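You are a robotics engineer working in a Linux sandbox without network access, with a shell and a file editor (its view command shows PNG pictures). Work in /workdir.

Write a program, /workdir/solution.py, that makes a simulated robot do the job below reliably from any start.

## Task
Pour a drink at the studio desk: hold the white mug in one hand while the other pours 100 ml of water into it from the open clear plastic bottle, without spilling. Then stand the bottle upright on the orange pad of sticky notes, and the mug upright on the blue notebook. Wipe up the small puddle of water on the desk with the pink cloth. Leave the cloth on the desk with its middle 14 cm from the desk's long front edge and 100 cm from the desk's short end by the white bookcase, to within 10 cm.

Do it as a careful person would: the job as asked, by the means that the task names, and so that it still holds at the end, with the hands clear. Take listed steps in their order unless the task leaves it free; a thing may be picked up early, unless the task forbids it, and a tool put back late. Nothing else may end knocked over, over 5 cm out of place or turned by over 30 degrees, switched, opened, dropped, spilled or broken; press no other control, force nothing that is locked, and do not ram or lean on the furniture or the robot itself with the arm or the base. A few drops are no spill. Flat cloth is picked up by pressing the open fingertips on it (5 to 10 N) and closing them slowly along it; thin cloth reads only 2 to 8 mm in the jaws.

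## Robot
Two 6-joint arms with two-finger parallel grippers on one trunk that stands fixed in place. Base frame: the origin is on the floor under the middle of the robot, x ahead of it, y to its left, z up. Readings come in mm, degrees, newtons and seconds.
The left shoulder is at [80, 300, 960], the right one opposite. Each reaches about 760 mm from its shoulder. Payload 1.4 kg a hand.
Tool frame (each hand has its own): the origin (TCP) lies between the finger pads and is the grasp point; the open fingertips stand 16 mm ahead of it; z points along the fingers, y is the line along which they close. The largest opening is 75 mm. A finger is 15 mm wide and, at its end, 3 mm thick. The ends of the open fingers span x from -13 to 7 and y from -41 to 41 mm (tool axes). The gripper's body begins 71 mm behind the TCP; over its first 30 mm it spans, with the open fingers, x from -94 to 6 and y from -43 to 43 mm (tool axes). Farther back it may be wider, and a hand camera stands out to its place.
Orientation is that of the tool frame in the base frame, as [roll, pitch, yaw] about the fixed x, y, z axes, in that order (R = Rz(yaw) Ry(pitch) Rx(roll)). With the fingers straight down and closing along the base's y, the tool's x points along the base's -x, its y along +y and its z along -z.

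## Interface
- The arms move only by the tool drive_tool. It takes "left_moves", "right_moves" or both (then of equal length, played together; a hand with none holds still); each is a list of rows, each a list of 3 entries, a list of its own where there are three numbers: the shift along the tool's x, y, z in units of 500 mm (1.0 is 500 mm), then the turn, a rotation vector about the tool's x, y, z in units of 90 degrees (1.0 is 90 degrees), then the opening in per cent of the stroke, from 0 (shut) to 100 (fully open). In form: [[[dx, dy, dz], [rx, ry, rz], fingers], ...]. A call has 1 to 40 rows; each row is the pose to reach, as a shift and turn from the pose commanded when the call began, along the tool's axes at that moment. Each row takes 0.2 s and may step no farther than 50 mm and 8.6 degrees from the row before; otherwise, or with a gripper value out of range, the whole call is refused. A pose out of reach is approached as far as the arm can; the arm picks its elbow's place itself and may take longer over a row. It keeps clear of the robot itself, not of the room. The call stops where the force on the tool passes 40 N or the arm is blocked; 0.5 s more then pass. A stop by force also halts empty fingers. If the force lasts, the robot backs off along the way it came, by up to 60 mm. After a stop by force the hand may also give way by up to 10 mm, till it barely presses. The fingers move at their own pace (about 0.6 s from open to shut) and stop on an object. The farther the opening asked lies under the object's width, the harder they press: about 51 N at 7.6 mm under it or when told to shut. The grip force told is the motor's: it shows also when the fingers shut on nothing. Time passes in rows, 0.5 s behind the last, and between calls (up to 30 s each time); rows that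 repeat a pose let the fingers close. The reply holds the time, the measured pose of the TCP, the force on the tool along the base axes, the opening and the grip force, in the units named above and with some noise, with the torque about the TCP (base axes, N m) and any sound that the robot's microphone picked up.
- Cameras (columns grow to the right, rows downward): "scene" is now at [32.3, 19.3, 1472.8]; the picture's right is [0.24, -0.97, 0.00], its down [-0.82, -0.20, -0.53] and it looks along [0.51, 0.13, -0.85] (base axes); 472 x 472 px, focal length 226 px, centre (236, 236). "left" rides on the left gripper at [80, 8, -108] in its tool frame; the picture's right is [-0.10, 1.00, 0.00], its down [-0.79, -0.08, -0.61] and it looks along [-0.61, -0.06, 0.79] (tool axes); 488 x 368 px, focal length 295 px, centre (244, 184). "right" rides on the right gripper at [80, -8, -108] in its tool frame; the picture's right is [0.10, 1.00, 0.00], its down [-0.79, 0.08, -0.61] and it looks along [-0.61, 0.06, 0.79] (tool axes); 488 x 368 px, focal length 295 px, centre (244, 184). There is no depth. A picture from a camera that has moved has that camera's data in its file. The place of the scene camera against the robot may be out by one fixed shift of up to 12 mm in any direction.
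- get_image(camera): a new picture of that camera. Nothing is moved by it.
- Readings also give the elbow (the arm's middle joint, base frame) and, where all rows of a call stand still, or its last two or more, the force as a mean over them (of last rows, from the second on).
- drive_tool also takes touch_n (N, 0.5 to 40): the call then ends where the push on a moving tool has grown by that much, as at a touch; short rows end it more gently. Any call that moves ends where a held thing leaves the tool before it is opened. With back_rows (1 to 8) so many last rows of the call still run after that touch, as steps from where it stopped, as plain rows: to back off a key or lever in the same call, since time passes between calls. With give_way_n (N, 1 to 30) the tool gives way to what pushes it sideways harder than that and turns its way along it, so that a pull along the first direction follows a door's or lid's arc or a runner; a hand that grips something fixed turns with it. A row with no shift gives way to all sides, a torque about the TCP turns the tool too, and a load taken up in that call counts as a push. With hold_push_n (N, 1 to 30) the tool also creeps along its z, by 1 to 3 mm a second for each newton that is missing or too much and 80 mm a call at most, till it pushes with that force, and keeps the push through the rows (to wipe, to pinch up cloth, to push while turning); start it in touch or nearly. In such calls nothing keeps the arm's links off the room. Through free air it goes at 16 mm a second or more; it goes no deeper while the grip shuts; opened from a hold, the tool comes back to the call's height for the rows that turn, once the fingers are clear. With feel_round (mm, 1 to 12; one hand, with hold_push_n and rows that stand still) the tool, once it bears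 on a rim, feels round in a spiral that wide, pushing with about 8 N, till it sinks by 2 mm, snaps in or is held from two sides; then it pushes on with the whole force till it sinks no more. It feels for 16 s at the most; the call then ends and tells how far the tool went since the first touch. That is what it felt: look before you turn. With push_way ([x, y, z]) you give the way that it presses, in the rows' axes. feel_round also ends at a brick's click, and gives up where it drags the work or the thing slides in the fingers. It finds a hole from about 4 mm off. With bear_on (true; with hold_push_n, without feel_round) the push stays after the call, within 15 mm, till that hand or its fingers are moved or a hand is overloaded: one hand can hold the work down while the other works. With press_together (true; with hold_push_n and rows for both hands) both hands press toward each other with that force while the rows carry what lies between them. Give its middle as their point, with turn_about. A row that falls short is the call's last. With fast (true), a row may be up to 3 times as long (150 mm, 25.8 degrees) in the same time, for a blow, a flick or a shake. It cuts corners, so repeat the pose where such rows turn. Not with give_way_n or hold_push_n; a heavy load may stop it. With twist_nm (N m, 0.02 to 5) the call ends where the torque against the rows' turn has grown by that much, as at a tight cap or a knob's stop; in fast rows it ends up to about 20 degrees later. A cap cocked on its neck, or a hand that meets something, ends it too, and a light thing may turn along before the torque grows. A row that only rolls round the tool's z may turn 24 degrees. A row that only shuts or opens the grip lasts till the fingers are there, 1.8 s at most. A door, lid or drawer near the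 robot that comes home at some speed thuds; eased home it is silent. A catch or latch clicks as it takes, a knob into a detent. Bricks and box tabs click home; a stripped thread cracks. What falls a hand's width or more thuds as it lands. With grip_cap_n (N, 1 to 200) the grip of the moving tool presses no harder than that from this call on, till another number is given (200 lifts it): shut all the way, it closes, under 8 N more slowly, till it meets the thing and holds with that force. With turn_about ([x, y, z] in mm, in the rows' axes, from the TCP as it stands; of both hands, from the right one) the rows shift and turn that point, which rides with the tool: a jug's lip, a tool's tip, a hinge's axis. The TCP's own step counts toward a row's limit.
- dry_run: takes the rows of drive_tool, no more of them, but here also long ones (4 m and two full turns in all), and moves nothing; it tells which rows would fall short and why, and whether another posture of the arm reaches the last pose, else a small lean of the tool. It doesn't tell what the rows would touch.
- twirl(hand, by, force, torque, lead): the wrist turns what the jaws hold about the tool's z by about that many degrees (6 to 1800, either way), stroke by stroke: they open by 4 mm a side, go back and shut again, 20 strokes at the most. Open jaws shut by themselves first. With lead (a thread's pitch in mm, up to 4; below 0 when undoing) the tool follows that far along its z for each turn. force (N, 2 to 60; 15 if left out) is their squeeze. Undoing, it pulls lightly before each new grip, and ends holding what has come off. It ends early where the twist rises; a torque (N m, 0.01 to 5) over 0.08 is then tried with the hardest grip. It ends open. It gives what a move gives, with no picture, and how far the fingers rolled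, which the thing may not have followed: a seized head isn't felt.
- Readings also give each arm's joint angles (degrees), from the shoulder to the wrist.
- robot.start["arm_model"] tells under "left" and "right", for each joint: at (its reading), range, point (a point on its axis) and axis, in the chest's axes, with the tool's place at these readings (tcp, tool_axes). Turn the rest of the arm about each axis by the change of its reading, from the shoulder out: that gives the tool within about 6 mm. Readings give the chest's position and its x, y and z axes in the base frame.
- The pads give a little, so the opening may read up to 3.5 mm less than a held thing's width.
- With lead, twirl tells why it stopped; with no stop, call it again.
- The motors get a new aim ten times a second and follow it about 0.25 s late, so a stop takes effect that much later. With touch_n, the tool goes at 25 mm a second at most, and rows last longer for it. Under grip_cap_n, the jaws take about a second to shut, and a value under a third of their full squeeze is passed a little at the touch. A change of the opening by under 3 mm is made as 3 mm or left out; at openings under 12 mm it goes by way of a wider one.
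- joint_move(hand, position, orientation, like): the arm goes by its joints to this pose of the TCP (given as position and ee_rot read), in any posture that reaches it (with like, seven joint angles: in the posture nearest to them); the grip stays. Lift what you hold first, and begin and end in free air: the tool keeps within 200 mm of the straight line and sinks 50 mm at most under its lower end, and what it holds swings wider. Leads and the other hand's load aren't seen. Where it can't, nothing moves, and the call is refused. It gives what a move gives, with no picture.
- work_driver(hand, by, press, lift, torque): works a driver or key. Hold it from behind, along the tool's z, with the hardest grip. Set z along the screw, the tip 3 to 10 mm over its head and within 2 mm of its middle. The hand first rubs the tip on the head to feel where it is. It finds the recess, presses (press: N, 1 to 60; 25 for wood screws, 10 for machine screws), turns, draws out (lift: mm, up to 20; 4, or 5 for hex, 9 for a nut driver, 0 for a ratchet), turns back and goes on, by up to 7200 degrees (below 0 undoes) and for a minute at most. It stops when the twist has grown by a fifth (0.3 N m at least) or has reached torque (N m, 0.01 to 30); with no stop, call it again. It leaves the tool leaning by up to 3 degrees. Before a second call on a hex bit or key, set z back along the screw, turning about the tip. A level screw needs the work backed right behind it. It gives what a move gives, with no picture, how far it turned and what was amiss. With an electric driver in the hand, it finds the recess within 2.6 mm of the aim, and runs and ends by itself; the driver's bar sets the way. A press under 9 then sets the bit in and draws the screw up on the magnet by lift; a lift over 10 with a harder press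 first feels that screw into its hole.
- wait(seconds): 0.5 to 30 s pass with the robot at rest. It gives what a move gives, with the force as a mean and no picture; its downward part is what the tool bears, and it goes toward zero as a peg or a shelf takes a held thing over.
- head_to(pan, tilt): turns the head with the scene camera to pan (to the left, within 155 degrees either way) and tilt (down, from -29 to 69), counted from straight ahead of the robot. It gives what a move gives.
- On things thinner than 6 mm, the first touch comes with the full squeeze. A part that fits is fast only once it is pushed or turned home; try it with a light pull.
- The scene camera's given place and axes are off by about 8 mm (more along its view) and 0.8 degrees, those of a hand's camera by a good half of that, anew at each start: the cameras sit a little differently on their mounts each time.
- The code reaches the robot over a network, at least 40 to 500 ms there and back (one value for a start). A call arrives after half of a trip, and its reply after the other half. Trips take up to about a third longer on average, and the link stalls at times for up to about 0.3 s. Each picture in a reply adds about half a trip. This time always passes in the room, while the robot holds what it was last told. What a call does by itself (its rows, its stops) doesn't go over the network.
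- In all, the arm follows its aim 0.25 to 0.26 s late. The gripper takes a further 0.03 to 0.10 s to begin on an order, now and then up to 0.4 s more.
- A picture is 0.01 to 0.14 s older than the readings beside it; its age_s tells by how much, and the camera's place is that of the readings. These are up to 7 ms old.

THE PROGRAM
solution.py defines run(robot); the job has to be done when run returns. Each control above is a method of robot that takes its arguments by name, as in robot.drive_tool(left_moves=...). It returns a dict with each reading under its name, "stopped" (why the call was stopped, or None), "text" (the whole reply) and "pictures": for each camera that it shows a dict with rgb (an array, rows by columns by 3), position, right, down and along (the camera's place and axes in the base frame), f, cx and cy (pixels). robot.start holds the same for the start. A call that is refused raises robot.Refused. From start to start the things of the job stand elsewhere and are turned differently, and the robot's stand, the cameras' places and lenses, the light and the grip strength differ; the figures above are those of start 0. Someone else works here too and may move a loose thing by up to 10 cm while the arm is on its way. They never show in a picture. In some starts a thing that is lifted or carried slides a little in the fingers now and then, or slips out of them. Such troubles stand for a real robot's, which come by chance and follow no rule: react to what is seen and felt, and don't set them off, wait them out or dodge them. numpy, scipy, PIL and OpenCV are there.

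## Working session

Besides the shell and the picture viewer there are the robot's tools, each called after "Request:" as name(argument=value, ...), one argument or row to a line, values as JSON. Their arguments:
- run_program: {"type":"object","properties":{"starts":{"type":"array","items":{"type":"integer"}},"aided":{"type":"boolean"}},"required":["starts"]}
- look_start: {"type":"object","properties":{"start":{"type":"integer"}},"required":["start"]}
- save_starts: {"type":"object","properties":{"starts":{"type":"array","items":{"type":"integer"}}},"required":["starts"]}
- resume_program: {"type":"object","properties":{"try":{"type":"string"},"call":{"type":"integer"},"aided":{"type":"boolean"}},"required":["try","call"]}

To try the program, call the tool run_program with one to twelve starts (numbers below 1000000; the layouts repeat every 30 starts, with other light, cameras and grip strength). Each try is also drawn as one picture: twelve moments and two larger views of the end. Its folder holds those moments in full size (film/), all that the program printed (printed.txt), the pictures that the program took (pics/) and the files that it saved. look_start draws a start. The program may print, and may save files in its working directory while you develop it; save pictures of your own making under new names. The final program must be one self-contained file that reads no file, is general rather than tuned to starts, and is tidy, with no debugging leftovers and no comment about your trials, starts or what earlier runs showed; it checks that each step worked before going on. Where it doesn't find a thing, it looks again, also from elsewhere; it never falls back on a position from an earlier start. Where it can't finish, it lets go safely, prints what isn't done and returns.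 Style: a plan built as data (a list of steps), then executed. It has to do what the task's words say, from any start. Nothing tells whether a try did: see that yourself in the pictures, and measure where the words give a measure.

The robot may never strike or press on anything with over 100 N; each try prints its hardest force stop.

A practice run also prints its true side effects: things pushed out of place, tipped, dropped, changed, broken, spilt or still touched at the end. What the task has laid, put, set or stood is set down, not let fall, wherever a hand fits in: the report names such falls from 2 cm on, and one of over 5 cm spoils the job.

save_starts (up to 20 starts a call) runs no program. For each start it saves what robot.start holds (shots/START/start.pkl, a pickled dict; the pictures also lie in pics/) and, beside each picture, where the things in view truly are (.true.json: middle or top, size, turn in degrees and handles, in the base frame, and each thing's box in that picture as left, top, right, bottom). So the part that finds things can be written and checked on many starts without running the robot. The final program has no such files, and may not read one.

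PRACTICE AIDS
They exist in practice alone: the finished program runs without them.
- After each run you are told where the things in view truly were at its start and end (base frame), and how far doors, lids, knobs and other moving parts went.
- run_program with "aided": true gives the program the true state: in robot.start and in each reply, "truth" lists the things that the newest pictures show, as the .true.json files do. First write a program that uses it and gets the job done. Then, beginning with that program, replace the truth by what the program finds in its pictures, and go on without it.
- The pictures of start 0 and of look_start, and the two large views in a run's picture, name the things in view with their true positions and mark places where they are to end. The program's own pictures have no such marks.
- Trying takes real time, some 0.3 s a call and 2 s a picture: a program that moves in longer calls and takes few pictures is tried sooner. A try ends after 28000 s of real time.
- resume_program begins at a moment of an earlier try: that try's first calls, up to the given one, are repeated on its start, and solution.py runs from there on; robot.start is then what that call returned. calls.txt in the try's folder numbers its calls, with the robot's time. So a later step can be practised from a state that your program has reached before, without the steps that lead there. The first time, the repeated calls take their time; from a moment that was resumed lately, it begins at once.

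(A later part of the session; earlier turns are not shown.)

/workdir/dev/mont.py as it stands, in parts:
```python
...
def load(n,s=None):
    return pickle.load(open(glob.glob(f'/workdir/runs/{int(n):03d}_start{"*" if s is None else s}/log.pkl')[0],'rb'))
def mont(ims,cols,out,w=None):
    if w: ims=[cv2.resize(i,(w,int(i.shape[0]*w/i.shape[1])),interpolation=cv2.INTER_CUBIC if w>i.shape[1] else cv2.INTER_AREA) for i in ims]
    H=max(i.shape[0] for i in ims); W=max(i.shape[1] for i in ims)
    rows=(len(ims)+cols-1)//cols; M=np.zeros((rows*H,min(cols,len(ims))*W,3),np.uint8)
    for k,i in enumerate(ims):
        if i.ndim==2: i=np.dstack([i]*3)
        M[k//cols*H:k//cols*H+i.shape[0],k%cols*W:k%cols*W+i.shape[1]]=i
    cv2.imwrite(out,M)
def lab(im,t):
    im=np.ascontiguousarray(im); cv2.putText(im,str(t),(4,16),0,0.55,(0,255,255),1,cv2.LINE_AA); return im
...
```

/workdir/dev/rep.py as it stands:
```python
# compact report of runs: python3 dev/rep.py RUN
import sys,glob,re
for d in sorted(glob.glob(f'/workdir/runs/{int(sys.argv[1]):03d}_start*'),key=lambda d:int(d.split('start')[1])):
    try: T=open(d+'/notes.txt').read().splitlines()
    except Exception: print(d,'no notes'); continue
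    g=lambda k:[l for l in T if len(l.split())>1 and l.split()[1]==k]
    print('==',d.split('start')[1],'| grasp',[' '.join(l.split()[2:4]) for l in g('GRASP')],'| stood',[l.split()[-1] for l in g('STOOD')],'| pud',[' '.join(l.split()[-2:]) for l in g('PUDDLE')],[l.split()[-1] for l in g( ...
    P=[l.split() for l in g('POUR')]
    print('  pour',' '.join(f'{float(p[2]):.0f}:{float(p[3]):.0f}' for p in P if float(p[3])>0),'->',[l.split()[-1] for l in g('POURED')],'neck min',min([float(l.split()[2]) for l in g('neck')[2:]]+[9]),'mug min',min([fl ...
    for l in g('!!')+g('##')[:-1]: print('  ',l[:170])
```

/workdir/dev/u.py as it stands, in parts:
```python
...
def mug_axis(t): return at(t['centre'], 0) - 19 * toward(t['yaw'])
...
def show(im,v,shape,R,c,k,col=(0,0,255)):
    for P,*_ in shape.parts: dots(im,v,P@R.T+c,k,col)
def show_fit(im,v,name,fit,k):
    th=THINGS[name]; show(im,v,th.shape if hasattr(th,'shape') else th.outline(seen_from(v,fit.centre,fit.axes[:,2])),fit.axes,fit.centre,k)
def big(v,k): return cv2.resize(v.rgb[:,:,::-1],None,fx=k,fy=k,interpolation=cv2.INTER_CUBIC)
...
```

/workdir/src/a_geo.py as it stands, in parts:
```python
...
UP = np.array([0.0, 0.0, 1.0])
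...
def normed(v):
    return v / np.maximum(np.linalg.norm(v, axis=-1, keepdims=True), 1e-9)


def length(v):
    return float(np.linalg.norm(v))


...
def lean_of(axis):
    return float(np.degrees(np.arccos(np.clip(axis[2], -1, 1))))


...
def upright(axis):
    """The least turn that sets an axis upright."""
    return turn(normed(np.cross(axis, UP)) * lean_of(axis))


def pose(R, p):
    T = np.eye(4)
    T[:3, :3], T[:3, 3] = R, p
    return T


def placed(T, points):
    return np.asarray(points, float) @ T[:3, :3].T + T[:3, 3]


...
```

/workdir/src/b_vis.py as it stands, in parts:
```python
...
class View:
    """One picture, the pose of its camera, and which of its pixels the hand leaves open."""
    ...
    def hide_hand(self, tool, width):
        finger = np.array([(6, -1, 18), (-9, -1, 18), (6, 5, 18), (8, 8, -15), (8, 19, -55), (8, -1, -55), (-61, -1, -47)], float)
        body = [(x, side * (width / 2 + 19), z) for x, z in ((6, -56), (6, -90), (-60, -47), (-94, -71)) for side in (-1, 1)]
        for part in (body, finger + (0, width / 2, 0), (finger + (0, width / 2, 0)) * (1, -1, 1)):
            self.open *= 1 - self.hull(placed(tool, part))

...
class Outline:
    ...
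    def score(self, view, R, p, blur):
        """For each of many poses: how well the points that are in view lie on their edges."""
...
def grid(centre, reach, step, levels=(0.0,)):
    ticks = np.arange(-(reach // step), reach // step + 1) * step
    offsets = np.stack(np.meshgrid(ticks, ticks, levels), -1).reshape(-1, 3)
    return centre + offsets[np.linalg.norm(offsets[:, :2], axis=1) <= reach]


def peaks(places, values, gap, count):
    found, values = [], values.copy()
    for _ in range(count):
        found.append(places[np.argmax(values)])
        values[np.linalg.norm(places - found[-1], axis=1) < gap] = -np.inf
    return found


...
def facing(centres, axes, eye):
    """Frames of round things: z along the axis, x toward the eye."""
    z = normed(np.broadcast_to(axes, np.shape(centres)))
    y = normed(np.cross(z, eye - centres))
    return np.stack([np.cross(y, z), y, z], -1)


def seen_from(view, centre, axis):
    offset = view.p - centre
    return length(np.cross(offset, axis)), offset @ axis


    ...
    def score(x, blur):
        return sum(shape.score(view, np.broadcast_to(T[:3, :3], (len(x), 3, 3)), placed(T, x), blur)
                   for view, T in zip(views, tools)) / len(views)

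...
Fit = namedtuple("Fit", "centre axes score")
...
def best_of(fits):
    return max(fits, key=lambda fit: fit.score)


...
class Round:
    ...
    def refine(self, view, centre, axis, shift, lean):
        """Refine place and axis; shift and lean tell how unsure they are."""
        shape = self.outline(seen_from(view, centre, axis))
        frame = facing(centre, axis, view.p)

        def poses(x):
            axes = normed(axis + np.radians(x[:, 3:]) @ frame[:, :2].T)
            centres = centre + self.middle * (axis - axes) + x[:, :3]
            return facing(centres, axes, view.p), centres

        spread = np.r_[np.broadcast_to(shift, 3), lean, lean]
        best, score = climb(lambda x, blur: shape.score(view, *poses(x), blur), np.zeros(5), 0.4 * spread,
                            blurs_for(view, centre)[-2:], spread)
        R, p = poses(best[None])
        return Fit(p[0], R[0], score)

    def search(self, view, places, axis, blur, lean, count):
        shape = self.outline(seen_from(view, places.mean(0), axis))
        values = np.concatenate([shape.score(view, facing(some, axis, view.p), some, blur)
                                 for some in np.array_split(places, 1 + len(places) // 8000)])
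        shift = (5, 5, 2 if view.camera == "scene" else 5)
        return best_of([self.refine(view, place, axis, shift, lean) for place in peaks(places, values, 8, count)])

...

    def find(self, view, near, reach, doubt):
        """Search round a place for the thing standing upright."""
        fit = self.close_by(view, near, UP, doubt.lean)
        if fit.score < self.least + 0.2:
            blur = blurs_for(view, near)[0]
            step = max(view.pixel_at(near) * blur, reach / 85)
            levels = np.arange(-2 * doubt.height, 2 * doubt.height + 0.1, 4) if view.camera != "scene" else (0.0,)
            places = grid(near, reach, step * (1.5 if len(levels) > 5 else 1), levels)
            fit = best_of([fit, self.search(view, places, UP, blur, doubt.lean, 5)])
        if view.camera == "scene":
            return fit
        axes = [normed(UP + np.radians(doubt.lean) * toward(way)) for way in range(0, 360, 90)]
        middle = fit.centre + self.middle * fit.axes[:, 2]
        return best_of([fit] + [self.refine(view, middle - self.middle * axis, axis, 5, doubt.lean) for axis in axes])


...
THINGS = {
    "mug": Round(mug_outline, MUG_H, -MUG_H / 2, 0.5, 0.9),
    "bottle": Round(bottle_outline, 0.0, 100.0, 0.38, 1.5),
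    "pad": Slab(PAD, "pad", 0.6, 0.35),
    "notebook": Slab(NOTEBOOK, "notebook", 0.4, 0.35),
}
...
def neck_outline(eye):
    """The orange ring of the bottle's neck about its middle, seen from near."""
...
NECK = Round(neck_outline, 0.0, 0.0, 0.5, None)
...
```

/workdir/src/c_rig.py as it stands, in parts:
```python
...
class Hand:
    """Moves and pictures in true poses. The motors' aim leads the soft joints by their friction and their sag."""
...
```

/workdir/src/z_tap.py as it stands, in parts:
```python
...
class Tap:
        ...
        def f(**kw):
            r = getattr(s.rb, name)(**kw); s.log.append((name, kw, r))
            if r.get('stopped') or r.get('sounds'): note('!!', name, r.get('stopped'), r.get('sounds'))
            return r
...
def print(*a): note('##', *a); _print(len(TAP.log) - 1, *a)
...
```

View /workdir/v/m.png

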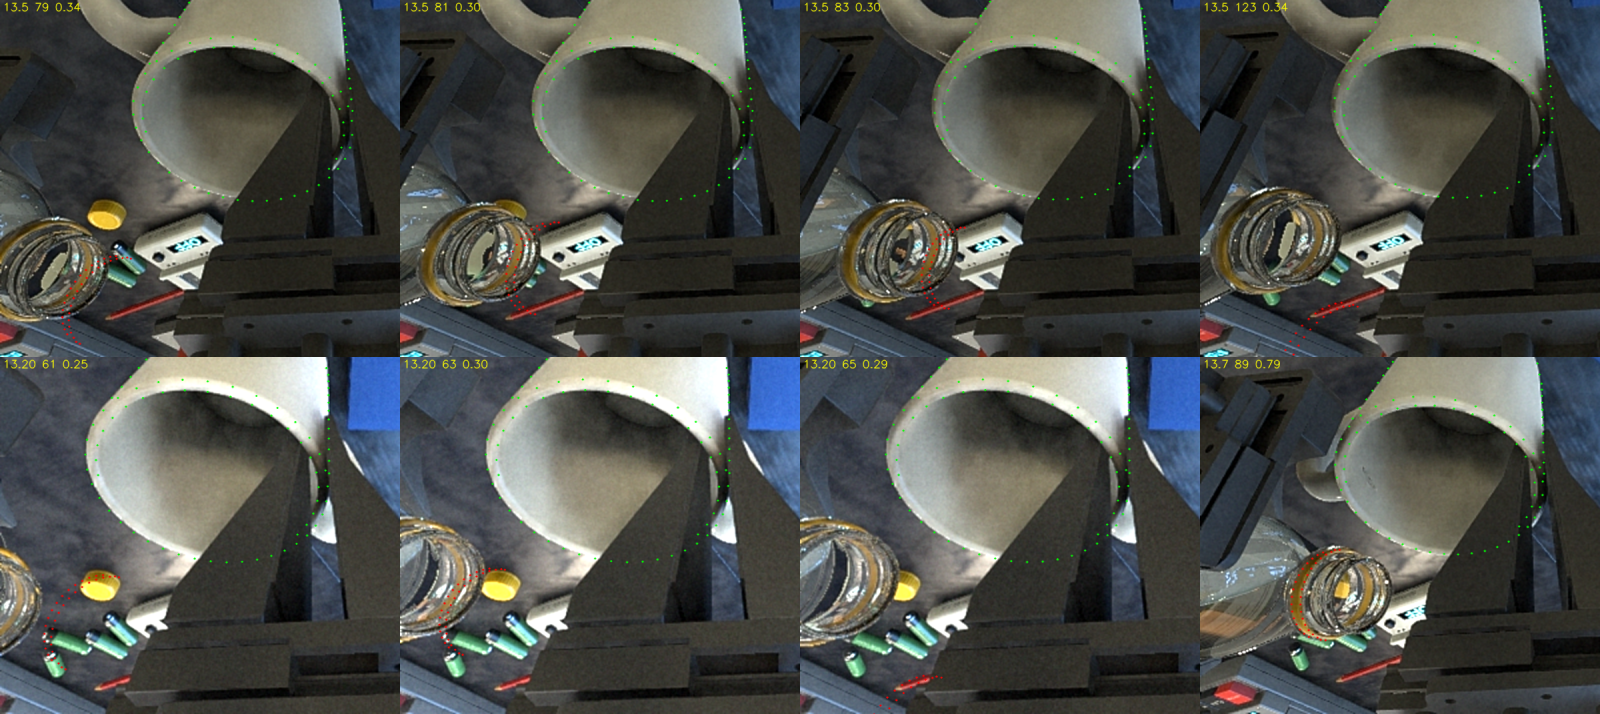

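```bash
cd /workdir; cat > dev/t1.py <<'E'
exec(open('/workdir/dev/u.py').read())
for run,s in (('13','5'),('13','20'),('13','7'),('13','11'),('10','0')):
    L=load(run,s); N=pickle.load(open(glob.glob(f'/workdir/runs/{int(run):03d}_start{s}/notes.pkl')[0],'rb'))
    K=[n for n in N if n[1]=='neck'][:3]
    print('==',s)
    for i,tag,d in K:
        T={t['name']:t for t in L[i][2]['truth']}
        b=T.get('water bottle'); m=T.get('mug')
        print(i,'mug true-est',mug_axis(m)[:2]-d['mug'][:2,3], m['foot_top_z'][1]-d['mug'][2,3],m['tilt'],'| bottle',b and (b['centre'],b['tilt'],b['yaw'],b['size'],b['foot_top_z']),'cam',d['T'][:3,3],'mug',d['mug'][:3,3])
    print([l for l in open(glob.glob(f'/workdir/runs/{int(run):03d}_start{s}/notes.txt')[0]).read().splitlines() if 'LEARN' in l])
E
python3 dev/t1.py; sed -n 1,60p runs/013_start20/notes.txt | cut -c1-170
```

```text
== 5
79 mug true-est [-6.9  2.2] 2.9301217982673506 1 | bottle ([517.0, -51.0, 888.0], 68, 24.0, [64.0, 64.0, 213.0], [807.0, 969.0]) cam [335.9  67.8 984.3] mug [434.2  66.9 879.1]
81 mug true-est [-6.9  2.2] 2.9301217982673506 1 | bottle ([511.0, -44.0, 888.0], 70, 25.0, [64.0, 64.0, 213.0], [811.0, 965.0]) cam [335.9  67.8 984.3] mug [434.2  66.9 879.1]
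83 mug true-est [-6.7  2.1] 3.670198997771763 1 | bottle ([509.0, -40.0, 891.0], 72, 26.0, [64.0, 64.0, 213.0], [817.0, 965.0]) cam [335.9  67.7 984.3] mug [434.1  66.9 878.3]
['11 LEARN right [-0.7  3.1 -5.6] 0.44 [-0.5  0.1  0.1 -0.   1.4  0.5  0.8  5.  -1.5]', '19 LEARN left [-0.8  3.8  7.8] 0.56 [ -0.   -0.2   0.1  -3.5   2.5  -0.8 -11.5  -7.4  -3.6]']
== 20
61 mug true-est [-2.5 -1.2] 3.972008595269017 1 | bottle ([522.0, -24.0, 890.0], 67, 42.0, [64.0, 64.0, 213.0], [816.0, 964.0]) cam [356.5 105.7 978.1] mug [448.3  92.6 881. ]
63 mug true-est [-1.5 -1.2] 3.972008595269017 1 | bottle ([515.0, -16.0, 890.0], 69, 42.0, [64.0, 64.0, 213.0], [820.0, 960.0]) cam [356.6 105.6 978.1] mug [448.3  92.6 881. ]
65 mug true-est [-1.5 -1.2] 3.972008595269017 1 | bottle ([513.0, -12.0, 894.0], 71, 42.0, [64.0, 64.0, 213.0], [826.0, 961.0]) cam [356.6 105.6 978.1] mug [448.3  92.6 881. ]
['11 LEARN right [ 5.7 -0.7 -3.6] 0.56 [-1.1 -1.2  0.1 -0.2 -1.2  3.3 -1.3 -0.4 -7.8]', '19 LEARN left [ 8.8 -3.9 -4.2] 0.53 [ 0.2  1.  -0.   5.1  2.1  1.3 20.2 -2.2 -2.8]']
== 7
85 mug true-est [-5.5  1.7] 2.0801581522957804 0 | bottle ([499.0, -66.0, 885.0], 68, 19.0, [64.0, 64.0, 213.0], [804.0, 967.0]) cam [311.7  53.7 993.5] mug [414.9  47.3 882.9]
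87 mug true-est [-5.4  1.6] 2.7830225471051335 0 | bottle ([493.0, -58.0, 887.0], 70, 20.0, [64.0, 64.0, 213.0], [808.0, 966.0]) cam [312.   53.7 993.5] mug [414.7  47.3 882.2]
89 mug true-est [-5.4  1.6] 2.7830225471051335 0 | bottle ([489.0, -52.0, 889.0], 72, 22.0, [64.0, 64.0, 213.0], [814.0, 964.0]) cam [312.1  53.7 993.5] mug [414.7  47.3 882.2]
['11 LEARN right [3.9 1.  0.7] 0.54 [  0.    0.2  -0.5  -2.8  -0.6  -3.1 -14.   -0.1   0.8]', '19 LEARN left [-4.2  3.5  7.9] 0.53 [ 0.1  1.2 -0.1  0.9  1.  -0.8  3.9 -2.9  1.8]']
== 11
61 mug true-est [-1.6 -0.2] 1.7039050504168927 1 | bottle ([566.0, 26.0, 886.0], 68, 166.0, [64.0, 64.0, 213.0], [809.0, 963.0]) cam [371.8 136.4 980.5] mug [473.4 137.6 881.3]
63 mug true-est [-1.6 -0.2] 1.7039050504168927 1 | bottle ([563.0, 40.0, 890.0], 70, 169.0, [64.0, 64.0, 213.0], [816.0, 964.0]) cam [371.9 136.4 980.5] mug [473.4 137.6 881.3]
65 mug true-est [-1.9 -0. ] 1.7039050504168927 1 | bottle ([558.0, 44.0, 891.0], 72, 172.0, [64.0, 64.0, 213.0], [820.0, 962.0]) cam [371.9 136.4 980.5] mug [473.4 137.6 881.3]
['11 LEARN right [ 1.8 -3.  -1.6] 0.56 [ 0.4 -0.4  0.1  3.2  1.4 -1.1 12.8  2.6 -6.1]', '19 LEARN left [-2.9  1.3  0.6] 0.52 [-0.2 -0.2  0.2  2.5 -1.9  1.7 10.9  6.4 -5.7]']
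== 0
60 mug true-est [-4.   2.4] 4.3149411687591055 1 | bottle ([535.0, -27.0, 887.0], 69, -119.0, [64.0, 64.0, 213.0], [807.0, 968.0]) cam [341.3  66.9 989.3] mug [443.7  90.  882.7]
62 mug true-est [-4.   2.4] 4.3149411687591055 1 | bottle ([505.0, -10.0, 903.0], 70, -120.0, [64.0, 64.0, 213.0], [825.0, 981.0]) cam [341.3  66.8 989.3] mug [443.7  90.  882.7]
65 mug true-est [-4.   2.4] 4.3149411687591055 1 | bottle ([504.0, -2.0, 902.0], 73, -123.0, [64.0, 64.0, 213.0], [827.0, 977.0]) cam [341.3  66.8 989.3] mug [443.7  90.  882.7]
['11 LEARN right [1.3 3.1 6.7] 0.53 [-0.2 -0.2 -0.2 -1.4 -0.8 -5.  -7.9  2.8  0.4]', '19 LEARN left [-4.5  4.5  6.5] 0.46 [ -0.2   0.7  -0.3  -2.7   0.1  -0.4 -11.8  -2.5   0.8]']
4 mug scene 0.81 [-2.1  0.   3.1] [503.6  -6.5] NEW
4 bottle scene 0.64 [ 1.  -0.1 -1.1] [781.1 -97.5] NEW
4 pad scene 0.92 [  69.8 -202.2    0.9]
4 notebook scene 0.83 [-191.3  189.1    3.6]
11 bottle right 0.79 [-17.1   9.5  -0.5] [773.9 -85. ] 
11 no mug right 0.32
11 pad right 0.89 [-2.6 -0.8 13.1]
11 bottle right 0.82 [ -7.4 -13.3  -5.5] [768.1 -81. ] 
11 no mug right 0.43
11 pad right 0.86 [-2.1 -2.3  3. ]
11 bottle right 0.83 [-7.9 -0.3  4.7] [768.2 -80.7] 
11 mug right 0.61 [ 0.2 -2.   5.7] [494.1   3.9] 
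11 pad right 0.85 [-4.6  1.7  7.6]
11 LEARN right [ 5.7 -0.7 -3.6] 0.56 [-1.1 -1.2  0.1 -0.2 -1.2  3.3 -1.3 -0.4 -7.8]
19 mug left 0.89 [  5.  -25.   24.5] [493.7   0.3] 
19 no bottle left 0.29
19 mug left 0.98 [-2.1  1.   3. ] [493.    0.5] 
19 bottle left 0.6 [-11.5   0.4  -2.1] [758.2 -86. ] 
19 mug left 0.96 [-0.   2.4  4.2] [493.1  -0. ] 
19 bottle left 0.58 [-11.3   9.3  10.2] [755.8 -85.3] 
19 LEARN left [ 8.8 -3.9 -4.2] 0.53 [ 0.2  1.  -0.   5.1  2.1  1.3 20.2 -2.2 -2.8]
21 mug left 0.98 [ 1.6 -1.9  4.8] [491.    0.2] 
21 GRASP 155.17 90 105
25 mug left 0.99 [-0.8  0.8 -1.8] [490.   2.] 
28 mug left 0.96 [-0.2  0.3 -0.5] [489.8   2.2] 
30 at [ 1.5 -2.1  4.3] 0.87 [-1.4 -0.9 -2.9]
32 held mug 0.8 [ -9.1 -34.6  -6.5] 1.09 7.0 T[1.  3.6 3.2] 1/0
34 held mug 0.78 [ -9.3 -34.8  -6. ] 0.58 7.0 T[-2.  -0.5 -0.1] 2/1
36 held mug 0.79 [ -9.2 -34.8  -6.3] 0.37 7.0 T[ 0.5 -2.8  3.5] 1/1
38 bottle right 0.83 [ 2.2  2.9 -3. ] [751.6 -81.5] 
38 pad right 0.87 [-3.6  2.2  4.3]
40 bottle right 0.96 [-0.8 -0.6  2.4] [768.2 -84. ] NEW
42 bottle right 0.8 [ 3.2 -2.7  0.6] [769.2 -84.4] 
44 bottle right 0.77 [ 2.9 -4.7  1.8] [767.7 -83.9] 
47 bottle right 0.76 [ 2.5 -0.7  1.7] [767.4 -83.8] 
49 at [ 1.  -1.4  2.4] 0.6 [-4.6 -3.9  1.3] T[-7.4 -0.2 -0.5] 0/0
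51 held bottle 0.53 [105.    0.2  15. ] 2.11 59.5 T[-7.   0.7  0.7] 0/0
53 held bottle 0.55 [104.9   0.4  15.6] 3.41 58.5 T[-9.   0.9 -1.4] 1/0
55 held bottle 0.55 [110.9   0.4   9.8] 2.43 57.7 T[-10.8  -7.6  -1.9] 2/0
57 held mug 0.82 [ -9.1 -34.7  -6.1] 0.23 7.0 T[-1.8 -1.3  2.5] 1/0
61 neck 0.25 [-2.9 17.8 -8.1] 67.73
63 neck 0.3 [ 16.6   0.2 -12.4] 70.28
65 neck 0.29 [14.6 18.5 19.9] 71.78
65 ## pour 100 ml into the mug: the bottle's neck is not seen over the mug
68 held bottle 0.57 [110.    0.5  11.5] 3.1 57.7 T[-11.6  -6.8  -1.8] 3/0
70 held mug 0.82 [ -9.  -34.6  -6.2] 0.07 7.0 T[-2.1 -1.3  2. ] 1/0
74 neck 0.26 [  4.5  13.5 -11.3] 68.21
77 neck 0.31 [ 24.6  -1.2 -15.6] 70.2
79 neck 0.29 [  8.4  10.2 -14.1] 72.03
79 ## pour 100 ml into the mug: the bottle's neck is not seen over the mug
82 held bottle 0.56 [110.6   0.4  10.5] 2.73 57.7 T[-11.7  -4.7  -1.1] 2/0
84 held mug 0.82 [ -9.1 -34.6  -6.1] 0.19 7.0 T[-1.8 -1.5  1.4] 1/0
88 neck 0.29 [ 3.1 14.6 -8.3] 68.11
90 neck 0.34 [ 9.2  3.9 -7.5] 70.39
92 neck 0.29 [12.9 14.9 20.8] 71.91
92 ## pour 100 ml into the mug: the bottle's neck is not seen over the mug
95 held bottle 0.55 [109.9   0.9  11.7] 3.34 57.7 T[-12.6  -5.   -1.5] 2/0
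97 held mug 0.82 [ -9.1 -34.8  -6. ] 0.11 7.0 T[-2.4 -1.5  1.9] 1/1
101 neck 0.28 [  3.5  14.3 -12.1] 67.91
103 neck 0.34 [ 9.9  3.9 -7.2] 70.11
```

```bash
cd /workdir; cat > dev/t2.py <<'E'
exec(open('/workdir/dev/u.py').read())
ims=[]
for run,s in (('13','5'),('13','20'),('13','7'),('13','11')):
    L=load(run,s); N=pickle.load(open(glob.glob(f'/workdir/runs/{int(run):03d}_start{s}/notes.pkl')[0],'rb'))
    K=[n for n in N if n[1]=='neck'][:3]
    lines=[l for l in open(glob.glob(f'/workdir/runs/{int(run):03d}_start{s}/notes.txt')[0]).read().splitlines() if ' neck ' in l and '##' not in l][:3]
    for (i,tag,d),l in list(zip(K,lines))[::2]:
        f0=Fit(*d['fit']); dv=np.array(l.split('[')[1].split(']')[0].split(),float); ring=f0.centre-dv
        v=View(L[i][2]['pictures']['left'],d['T'],'left',None)
        t=time.time(); f=NECK.search(v,grid(ring,50,2.0,np.arange(-40,41,2.)),f0.axes[:,2],1.2,4,6)
        T={t['name']:t for t in L[i][2]['truth']}; b=T['water bottle']
        print(s,i,round(f.score,2),f.centre-ring,'axis',f.axes[:,2]*100,'true axis~',normed(f.centre-b['centre'])*100,length(f.centre-b['centre']),round(time.time()-t,1))
        im=np.clip(big(v,2)*1.5,0,255).astype(np.uint8); show(im,v,neck_outline(seen_from(v,f.centre,f.axes[:,2])),f.axes,f.centre,2)
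        show(im,v,neck_outline(seen_from(v,ring,f.axes[:,2])),f.axes,ring,2,(0,255,0))
        ims.append(lab(im[336:736,:400],f"{s} {i} {f.score:.2f}"))
mont(ims,4,'/workdir/v/m.png',400)
E
python3 dev/t2.py
```

```text
5 79 0.65 [ 34.8 -25.6 -20.8] axis [-35.8  74.   56.9] true axis~ [-33.3  91.8  21.5] 57.04962003810071 1.1
5 83 0.74 [  0.6 -11.3   2. ] axis [-47.9  84.9  22.3] true axis~ [-58.2  75.6  30. ] 94.50312543707011 0.8
20 61 0.36 [30.9 25.1  6.3] axis [-51.5  73.3  44.5] true axis~ [-10.3  92.7  36.2] 110.95103044852885 0.9
20 65 0.36 [48.  10.4  6.8] axis [-54.1  72.   43.5] true axis~ [ 2.5 93.6 35.1] 96.83296075508386 0.9
7 85 0.71 [ 3.4 -1.9 -2.6] axis [-48.4  82.8  28.3] true axis~ [-55.1  74.9  36.9] 96.05321938927493 0.9
7 89 0.82 [-1.6 -0.5  1.1] axis [-50.4  84.9  16.1] true axis~ [-58.1  74.6  32.6] 100.46806089051165 0.9
11 61 0.68 [ 42.5 -21.3 -25.3] axis [-39.3  68.4  61.4] true axis~ [-33.7  92.4  17.7] 54.72288214450674 1.0
11 65 0.81 [ 1.3 -7.5  0.7] axis [-48.4  83.3  26.9] true axis~ [-64.7  69.7  31. ] 97.526555410921 1.1
```

View /workdir/v/m.png

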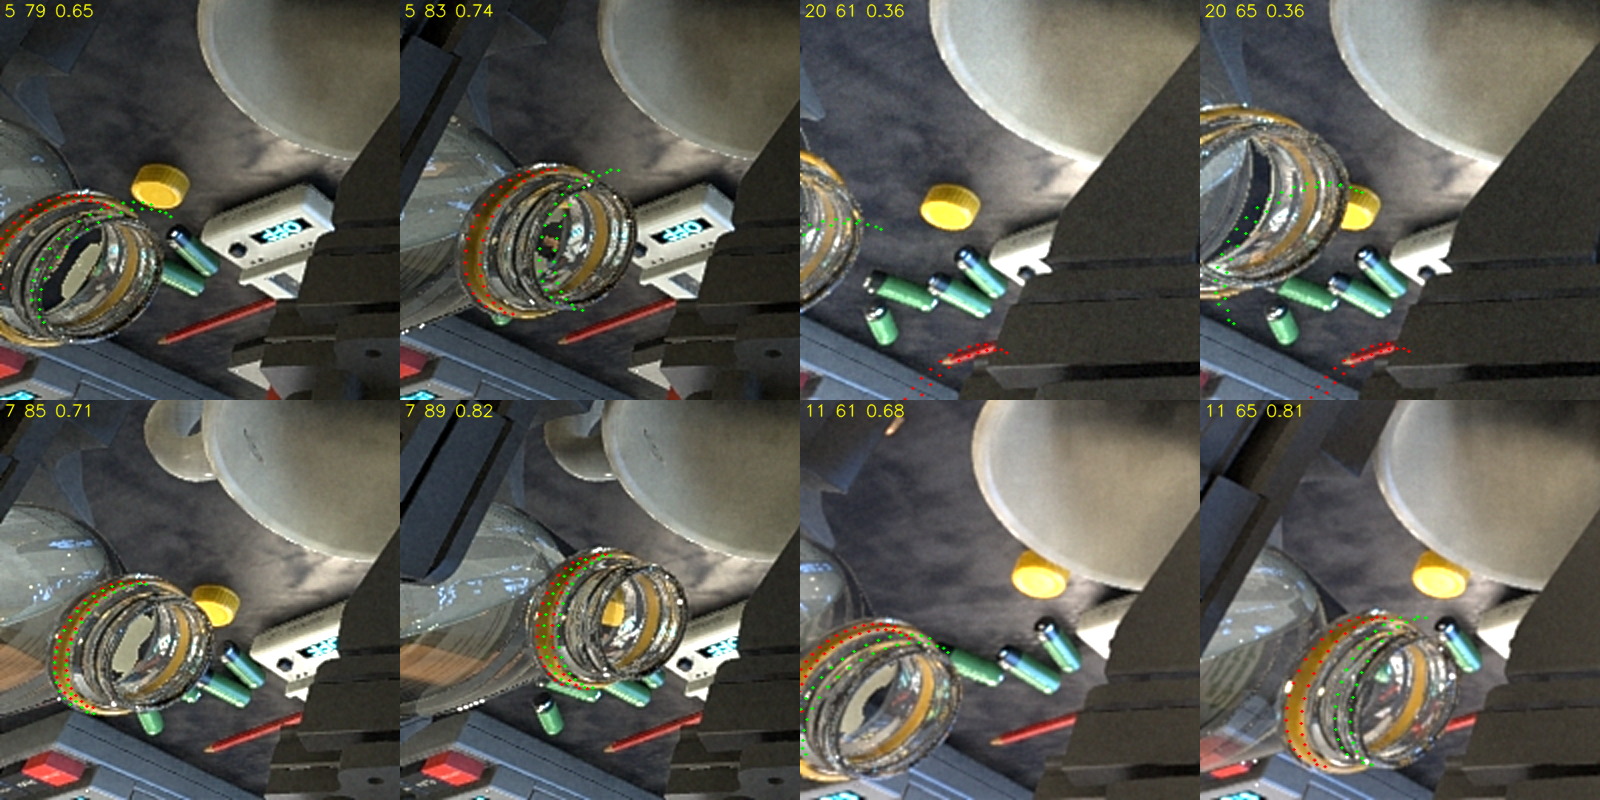

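```bash
cd /workdir; python3 dev/rep.py 10; python3 dev/rep.py 13 | grep -v "##" | cut -c1-400; grep -E "neck|POUR|level" runs/010_start0/notes.txt | cut -c1-80 | tail -42 | paste - - - 
```

```text
== 0 | grasp ['136.2 90'] | stood ['-34.94', '-73.67'] | pud ['0.59 0.25'] ['0.16'] | laid ['59.3  5.5 10. ']
  pour 87:14 88:42 88:60 88:72 88:71 89:75 89:86 89:92 89:95 89:95 90:103 -> ['101.98'] neck min 0.81 mug min 0.62 bottle min 0.48
== 5 | grasp ['97.4 90'] | stood [] | pud [] [] | laid []
  pour  -> [] neck min 0.26 mug min 0.63 bottle min 0.38
   50 !! drive_tool stopped in row 11 (right hand): the held thing left the tool; the commanded pose is now the measured one None
== 7 | grasp ['112.06 70', '125.49 90'] | stood [] | pud [] [] | laid []
  pour 90:19 91:43 91:52 92:67 72:71 73:71 73:71 74:71 75:71 75:70 76:71 77:70 78:70 78:70 79:70 80:70 81:70 81:70 82:71 83:71 84:71 84:71 85:70 86:71 86:70 87:71 88:71 89:71 89:71 72:72 73:72 73:72 74:72 75:72 75:72 76:73 77:73 77:72 78:72 79:72 80:72 80:71 81:72 82:72 82:72 83:72 84:72 84:69 85:72 86:71 87:72 87:72 88:69 89:67 90:67 91:71 91:71 92:74 72:76 72:76 73:75 74:75 74:75 75:75 76:75 76:
== 11 | grasp ['105.81 90'] | stood [] | pud [] [] | laid []
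  pour  -> [] neck min 0.36 mug min 0.65 bottle min 0.45
== 20 | grasp ['155.17 90'] | stood [] | pud [] [] | laid []
  pour  -> [] neck min 0.26 mug min 0.72 bottle min 0.53
96 POUR 84.0 0.0 145.5	96 neck 0.83 [-2.4 -3.6  2.3] 83.94	99 level 22.25 0.11
99 POUR 85.0 0.0 148.1	99 neck 0.84 [-2.3 -4.   1.7] 84.99	102 level 16.5 0.04
102 POUR 86.0 0.0 150.6	102 neck 0.84 [-4.6 -3.5  3.9] 86.1	105 level 9.75 0.71
105 POUR 87.0 14.43 153.2	105 neck 0.87 [-2.2 -3.6  1. ] 86.97	108 level 17.0 0.74
108 POUR 88.0 42.33 155.7	108 neck 0.84 [-4.7 -3.8  3.1] 88.3	111 level 21.5 0.81
111 POUR 88.05 59.65 158.1	111 neck 0.83 [-7.  -2.   3.8] 88.21	114 level 24.75 0.79
114 POUR 88.19 72.16 160.4	114 neck 0.87 [-2.9 -3.   1.4] 88.54	117 level 24.5 0.81
117 POUR 88.26 71.2 162.8	117 neck 0.86 [-4.5 -1.7  2.9] 88.5	120 level 25.5 0.76
120 POUR 89.03 75.04 165.2	120 neck 0.87 [-0.9 -4.2  0.9] 88.86	123 level 28.25 0.71
123 POUR 89.46 85.63 167.7	123 neck 0.81 [-4.2 -3.7  3. ] 89.65	126 level 30.0 0.81
126 POUR 89.46 92.36 170.1	126 neck 0.84 [-5.  -2.6  3.9] 89.57	129 level 30.75 0.79
129 POUR 89.46 95.25 172.5	129 neck 0.83 [-5.6 -2.5  2.8] 89.25	132 level 30.75 0.76
132 POUR 89.46 95.25 174.9	132 neck 0.91 [-4.  -3.1  2.4] 89.53	135 level 32.75 0.8
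135 POUR 89.66 102.95 177.3	140 level 32.5 0.75	140 POURED 101.98
```

```bash
cd /workdir; python3 - <<'E'
import re
p='src/b_vis.py'; s=open(p).read()
s=s.replace('''        """Refine place and axis; shift and lean tell how unsure they are."""''','''        """Refine place and axis; shift and lean tell how unsure they are (toward the eye, across, along the axis)."""''')
s=s.replace('''            centres = centre + self.middle * (axis - axes) + x[:, :3]
            return facing(centres, axes, view.p), centres

        spread = np.r_[np.broadcast_to(shift, 3), lean, lean]''','''            centres = centre + self.middle * (axis - axes) + x[:, :3] @ frame.T
            return facing(centres, axes, view.p), centres

        spread = np.r_[np.broadcast_to(shift, 3), np.broadcast_to(lean, 2)]''')
s=s.replace('''    def find(self, view, near, reach, doubt):
        """Search round a place for the thing standing upright."""''','''    def in_jaws(self, view, centre, axis):
        """Search between the fingers, where the thing may have slid along its axis and swung about its middle."""
        slides, swings = np.stack(np.meshgrid(np.arange(-24, 9, 2.0), np.arange(-15, 16, 3.0))).reshape(2, -1, 1)
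        axes = normed(axis + np.radians(swings) * facing(centre, axis, view.p)[:, 0])
        centres = centre + self.middle * (axis - axes) + slides * axes
        best = np.argmax(self.outline(seen_from(view, centre, axis)).score(view, facing(centres, axes, view.p), centres, 1.2))
        return self.refine(view, centres[best], axes[best], (2.5, 1.5, 3), (2, 1))

    def find(self, view, near, reach, doubt):
        """Search round a place for the thing standing upright."""''')
open(p,'w').write(s)
E
cat > dev/t3.py <<'E'
exec(open('/workdir/dev/u.py').read())
ims=[]
for run,s in (('13','5'),('13','20'),('13','7'),('13','11'),('10','0')):
    L=load(run,s); dd=glob.glob(f'/workdir/runs/{int(run):03d}_start{s}')[0]; N=pickle.load(open(dd+'/notes.pkl','rb'))
    idx=[int(l.split()[0]) for l in open(dd+'/notes.txt') if 'held bottle' in l]
    if s=='5': idx=idx[1:]
    rel=None; print('==',s)
    for i in idx[:9]:
        d=[n[2] for n in N if n[0]==i and n[1]=='sight'][0]; C=d['T']
        v=View(L[i][2]['pictures']['right'],C,'right',None)
        h=Hand(type('K',(),{'reply':L[0][2]}),'right'); 
        if rel is None:
            b={t['name']:t for t in L[i][2]['truth']}['water bottle']; f0=Fit(*d['fit'])
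            rel=np.linalg.inv(C)@pose(np.eye(3),f0.centre+100*(f0.axes[:,2]-UP)); first=rel
        v.hide_hand(C@np.linalg.inv(h.given_mount),58)
        T=C@rel; f=THINGS['bottle'].in_jaws(v,T[:3,3],T[:3,2]); s0=THINGS['bottle'].score(v,T[:3,3],T[:3,2])
        rel=np.linalg.inv(C)@pose(upright(f.axes[:,2]).T@upright(T[:3,2])@T[:3,:3],f.centre)
        b={t['name']:t for t in L[i][2]['truth']}['water bottle']
        m=h.given_mount; F=m@first; G=m@rel
        print(i,round(s0,2),round(f.score,2),'mid moved(tool)',placed(G,(0,0,106.5))-placed(F,(0,0,106.5)),'axis',np.degrees(G[:3,2]-F[:3,2])[1:],'| true-est',b['centre']-placed(C@rel,(0,0,106.5)),b['tilt'],round(lean_of(f.axes[:,2]),1))
        if s in('5','20') and i in (71,112,126,148,51,53,55,150):
            im=np.clip(big(v,1.5)*1.2,0,255).astype(np.uint8); show_fit(im,v,'bottle',f,1.5); ims.append(lab(im,f'{s} {i}'))
mont(ims,4,'/workdir/v/m.png',400)
E
python3 dev/t3.py
```

```text
== 5
68 0.08 0.39 mid moved(tool) [ 0.2 -0.1 -0.5] axis [-2.  -1.8] | true-est [ 2.2 -3.2  1.7] 0 2.7
71 0.4 0.4 mid moved(tool) [-0.   0.  -0.4] axis [-2.3 -2.1] | true-est [ 0.6 -4.4 -1. ] 1 2.9
73 0.34 0.35 mid moved(tool) [-0.2  0.2 -0.5] axis [-1.8 -2.5] | true-est [ 1.  -4.9 -1.4] 0 3.1
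86 0.35 0.39 mid moved(tool) [ 0.7  1.3 -0.8] axis [-1.2 -1.6] | true-est [ 1.9 -5.6 -0.6] 0 2.0
99 0.34 0.37 mid moved(tool) [ 2.3  1.8 -1.7] axis [-0.4  0. ] | true-est [ 3.4 -6.   1.5] 0 0.3
112 0.1 0.41 mid moved(tool) [ 3.4  0.7 -3.5] axis [-1.2 -5.1] | true-est [ 1.6 -3.9 -0.2] 3 5.4
126 0.15 0.4 mid moved(tool) [ 7.1  2.6 -0.7] axis [-0.5 -4.8] | true-est [ -1.7 -11.2   2. ] 7 4.6
148 0.07 0.44 mid moved(tool) [7.9 1.2 1.5] axis [-0.6 -6.6] | true-est [ -7.6 -10.4   2.1] 9 7.5
== 20
51 0.19 0.53 mid moved(tool) [-0.  -0.  -0.2] axis [-0.  -2.1] | true-est [-4.4  1.4 -3.4] 0 2.1
53 0.23 0.56 mid moved(tool) [ 0.3 -0.3 -2. ] axis [-0.5 -3.4] | true-est [-4.8  2.3 -5.5] 1 3.8
55 0.12 0.37 mid moved(tool) [ 3.7 -0.1 -1. ] axis [-0.7  4.6] | true-est [-7.5 -5.2 -2.4] 2 4.8
68 0.34 0.41 mid moved(tool) [ 1.  -0.7  0.6] axis [-2.   2.8] | true-est [-10.3  -5.1  -4.7] 3 3.6
82 0.39 0.43 mid moved(tool) [-0.6 -1.   0.4] axis [-1.9 -0.9] | true-est [-10.7  -2.8  -5.7] 2 2.2
95 0.42 0.43 mid moved(tool) [-1.4 -1.2  0.5] axis [-2.2 -2.3] | true-est [-11.9  -3.   -6.7] 2 3.4
108 0.43 0.43 mid moved(tool) [-1.4 -1.2  0.4] axis [-2.2 -2.5] | true-est [-9.7 -5.7 -5.7] 3 3.6
122 0.43 0.43 mid moved(tool) [-1.3 -1.3  0.6] axis [-2.3 -2. ] | true-est [-11.3  -2.5  -6.8] 3 3.2
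150 0.39 0.4 mid moved(tool) [-1.7 -1.3  0.5] axis [-2.2 -3.1] | true-est [-9.4 -2.  -9.1] 3 4.2
== 7
75 0.38 0.51 mid moved(tool) [-0.1 -0.1 -0. ] axis [-1.4 -0.7] | true-est [ 1.5 -5.1 -0.2] 0 1.6
77 0.55 0.55 mid moved(tool) [-0.2 -0.1 -0.1] axis [-1.4 -0.9] | true-est [ 0.5 -4.9 -2.3] 0 1.8
79 0.48 0.48 mid moved(tool) [-0.4  0.  -0.3] axis [-1.6 -1.3] | true-est [ 0.3 -1.9 -3.4] 0 1.9
150 0.43 0.47 mid moved(tool) [ 0.6  0.4 -0.8] axis [-0.9 -0.5] | true-est [ 0.  -1.7 -0.9] 0 1.4
235 0.47 0.48 mid moved(tool) [ 1.2  0.4 -0.9] axis [-0.7  0.2] | true-est [ 0.3 -2.3 -0.9] 1 0.8
334 0.48 0.49 mid moved(tool) [ 0.8  0.6 -0.9] axis [-0.6 -0.4] | true-est [ 1.  -1.5 -1.2] 1 1.2
404 0.47 0.48 mid moved(tool) [ 1.2  0.4 -1. ] axis [-0.7  0. ] | true-est [ 0.9 -1.6 -0.9] 1 0.9
433 0.48 0.48 mid moved(tool) [ 1.   0.2 -0.9] axis [-0.9 -0.2] | true-est [ 0.8 -1.6 -1.7] 0 1.1
521 0.46 0.47 mid moved(tool) [ 1.3  0.4 -1. ] axis [-0.6 -0. ] | true-est [ 0.4 -3.   0.5] 1 0.5
== 11
47 0.4 0.45 mid moved(tool) [-0.2 -0.2 -0.1] axis [-0.3 -0.8] | true-est [ 6.  -1.5 -0.2] 0 0.9
49 0.46 0.46 mid moved(tool) [-0.5 -0.3 -0. ] axis [-0.5 -1.2] | true-est [ 4.8 -3.2 -2.9] 0 1.1
52 0.46 0.46 mid moved(tool) [-0.4 -0.1 -0.2] axis [-0.2 -1.3] | true-est [ 3.5 -3.2 -0.3] 0 1.7
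68 0.45 0.46 mid moved(tool) [-0.5 -0.1 -0.2] axis [-0.4 -1.6] | true-est [ 3.9 -3.4 -0.5] 0 1.9
100 0.47 0.47 mid moved(tool) [-0.6 -0.1 -0.2] axis [-0.5 -1.8] | true-est [ 3.1 -3.8 -1.9] 1 2.0
114 0.45 0.46 mid moved(tool) [-0.4 -0.  -0.2] axis [-0.5 -1.5] | true-est [ 3.2 -3.5 -1. ] 1 1.7
140 0.47 0.47 mid moved(tool) [-0.5 -0.1 -0.2] axis [-0.5 -1.7] | true-est [ 3.7 -3.4 -2.1] 1 2.0
152 0.47 0.47 mid moved(tool) [-0.4 -0.  -0.2] axis [-0.5 -1.6] | true-est [ 3.4 -3.1 -1. ] 1 1.6
197 0.46 0.46 mid moved(tool) [-0.3 -0.  -0.1] axis [-0.4 -1.4] | true-est [ 5.8 -4.2 -2.8] 0 1.2
== 0
51 0.47 0.49 mid moved(tool) [-0.6  0.2  0.2] axis [-0.1 -0.9] | true-est [ 1.1 -2.  -0.7] 0 0.9
53 0.5 0.51 mid moved(tool) [-1.   0.5  0.2] axis [-0.2 -1.6] | true-est [-1.  -2.7 -3.4] 1 0.9
55 0.45 0.45 mid moved(tool) [-0.8  0.4 -0.1] axis [-0.4 -1.4] | true-est [-1.1 -1.8 -2. ] 1 1.5
146 0.47 0.5 mid moved(tool) [-0.3 -0.2  0. ] axis [-0.7 -0.6] | true-est [-1.7  0.6  1.1] 0 0.9
```

View /workdir/v/m.png

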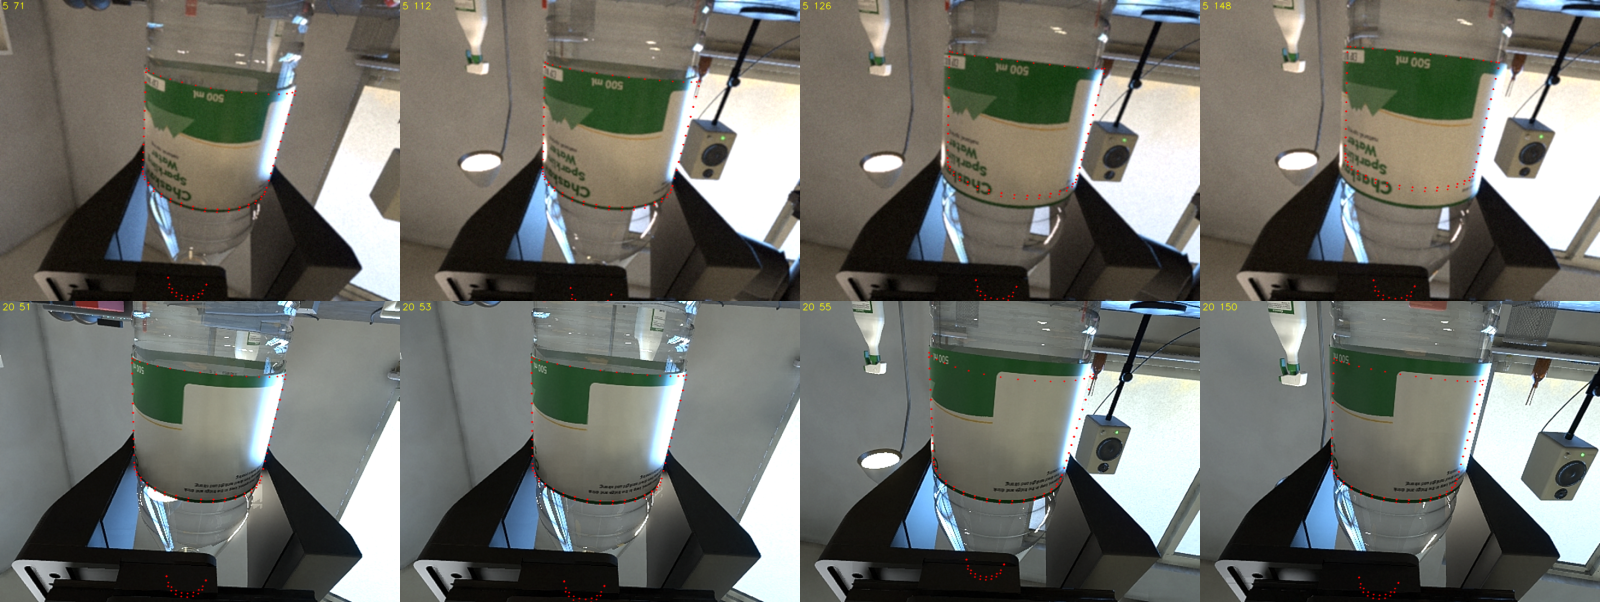

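```bash
cd /workdir; python3 - <<'E'
p='src/b_vis.py'; s=open(p).read()
a=s.index('    def in_jaws'); b=s.index('    def find(self, view, near, reach, doubt):\n        """Search round a place for the thing standing')
s=s[:a]+'''    def in_jaws(self, view, centre, axis):
        """Search between the fingers, where the thing may have slid down or deeper, and swung about its middle."""
        shifts = np.stack(np.meshgrid(np.arange(-22, 7, 1.5), np.arange(-4, 13, 2.0), np.arange(-15, 16, 2.5)), -1).reshape(-1, 3)
        inward = facing(centre, axis, view.p)[:, 0]
        axes = normed(axis + np.radians(shifts[:, 2:]) * inward)
        centres = centre + self.middle * (axis - axes) + shifts[:, :1] * axes + shifts[:, 1:2] * inward
        values = self.outline(seen_from(view, centre, axis)).score(view, facing(centres, axes, view.p), centres, 2.0)
        starts = [(centre, axis)] + [(start[:3], start[3:]) for start in peaks(np.hstack([centres, axes]), values, 8, 3)]
        return best_of([self.refine(view, *start, (2.5, 1.5, 3), (2, 1.5)) for start in starts])

'''+s[b:]
open(p,'w').write(s)
E
python3 dev/t3.py | head -24
```

```text
== 5
68 0.08 0.39 mid moved(tool) [ 0.4 -0.1 -0.5] axis [-2.  -1.5] | true-est [ 2.3 -3.2  1.9] 0 2.6
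71 0.39 0.4 mid moved(tool) [-0.   0.  -0.4] axis [-2.2 -2. ] | true-est [ 0.6 -4.4 -1. ] 1 2.9
73 0.34 0.36 mid moved(tool) [ 3.   1.8 -1.9] axis [-0.2  0.9] | true-est [ 3.5 -5.   1.5] 0 0.8
86 0.33 0.4 mid moved(tool) [ 2.1  1.2 -1.3] axis [-0.5  0. ] | true-est [ 2.4 -5.1  0.7] 0 0.4
99 0.36 0.37 mid moved(tool) [ 2.4  1.7 -1.7] axis [-0.3  0.1] | true-est [ 3.5 -6.   1.6] 0 0.2
112 0.1 0.43 mid moved(tool) [ 4.5  1.2 -3.8] axis [-0.1 -3.6] | true-est [ 2.3 -4.1  0.9] 3 3.8
126 0.15 0.49 mid moved(tool) [ 7.1  0.5 -7.5] axis [-2.  -8.4] | true-est [ 2.6 -5.5  0.8] 7 8.5
148 0.24 0.45 mid moved(tool) [ 10.2   1.1 -10.3] axis [-1.5 -8.1] | true-est [ 2.  -3.4  2.6] 9 9.2
== 20
51 0.19 0.53 mid moved(tool) [-0.1 -0.1 -0.3] axis [-0.1 -2.2] | true-est [-4.4  1.4 -3.4] 0 2.2
53 0.24 0.56 mid moved(tool) [ 0.3 -0.3 -2. ] axis [-0.6 -3.4] | true-est [-4.8  2.4 -5.5] 1 3.8
55 0.11 0.55 mid moved(tool) [ 6.3  1.  -5.9] axis [ 0.4 -1.7] | true-est [-2.6 -2.9 -0.8] 2 1.7
68 0.51 0.57 mid moved(tool) [ 5.   0.2 -5.5] axis [-0.3 -3.6] | true-est [-4.4 -1.8 -1.9] 3 3.8
82 0.54 0.57 mid moved(tool) [ 5.8  0.8 -5.8] axis [ 0.3 -2.5] | true-est [-3.8  0.1 -0.4] 2 2.6
95 0.56 0.56 mid moved(tool) [ 5.7  0.8 -5.8] axis [ 0.3 -2.6] | true-est [-4.7 -0.2 -0.8] 2 2.5
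108 0.58 0.58 mid moved(tool) [ 5.6  0.8 -5.8] axis [ 0.1 -2.8] | true-est [-2.6 -2.9  0.2] 3 3.2
122 0.57 0.57 mid moved(tool) [ 5.2  0.6 -5.8] axis [-0.1 -3.6] | true-est [-4.3  0.4 -1.5] 3 3.8
150 0.58 0.59 mid moved(tool) [ 3.9 -0.7 -5.3] axis [-1.2 -5.5] | true-est [-3.7  1.6 -4.5] 3 6.1
== 7
75 0.38 0.51 mid moved(tool) [-0.1 -0.1 -0. ] axis [-1.5 -0.8] | true-est [ 1.5 -5.1 -0.2] 0 1.7
77 0.54 0.55 mid moved(tool) [-0.2 -0.1 -0.1] axis [-1.4 -0.9] | true-est [ 0.5 -4.9 -2.3] 0 1.8
79 0.47 0.49 mid moved(tool) [ 0.8  0.4 -0.8] axis [-1.   0.4] | true-est [ 1.2 -1.8 -2.3] 0 1.1
150 0.42 0.48 mid moved(tool) [ 1.4  0.5 -1. ] axis [-0.6  0.6] | true-est [ 0.4 -1.6 -0.2] 0 1.0
```

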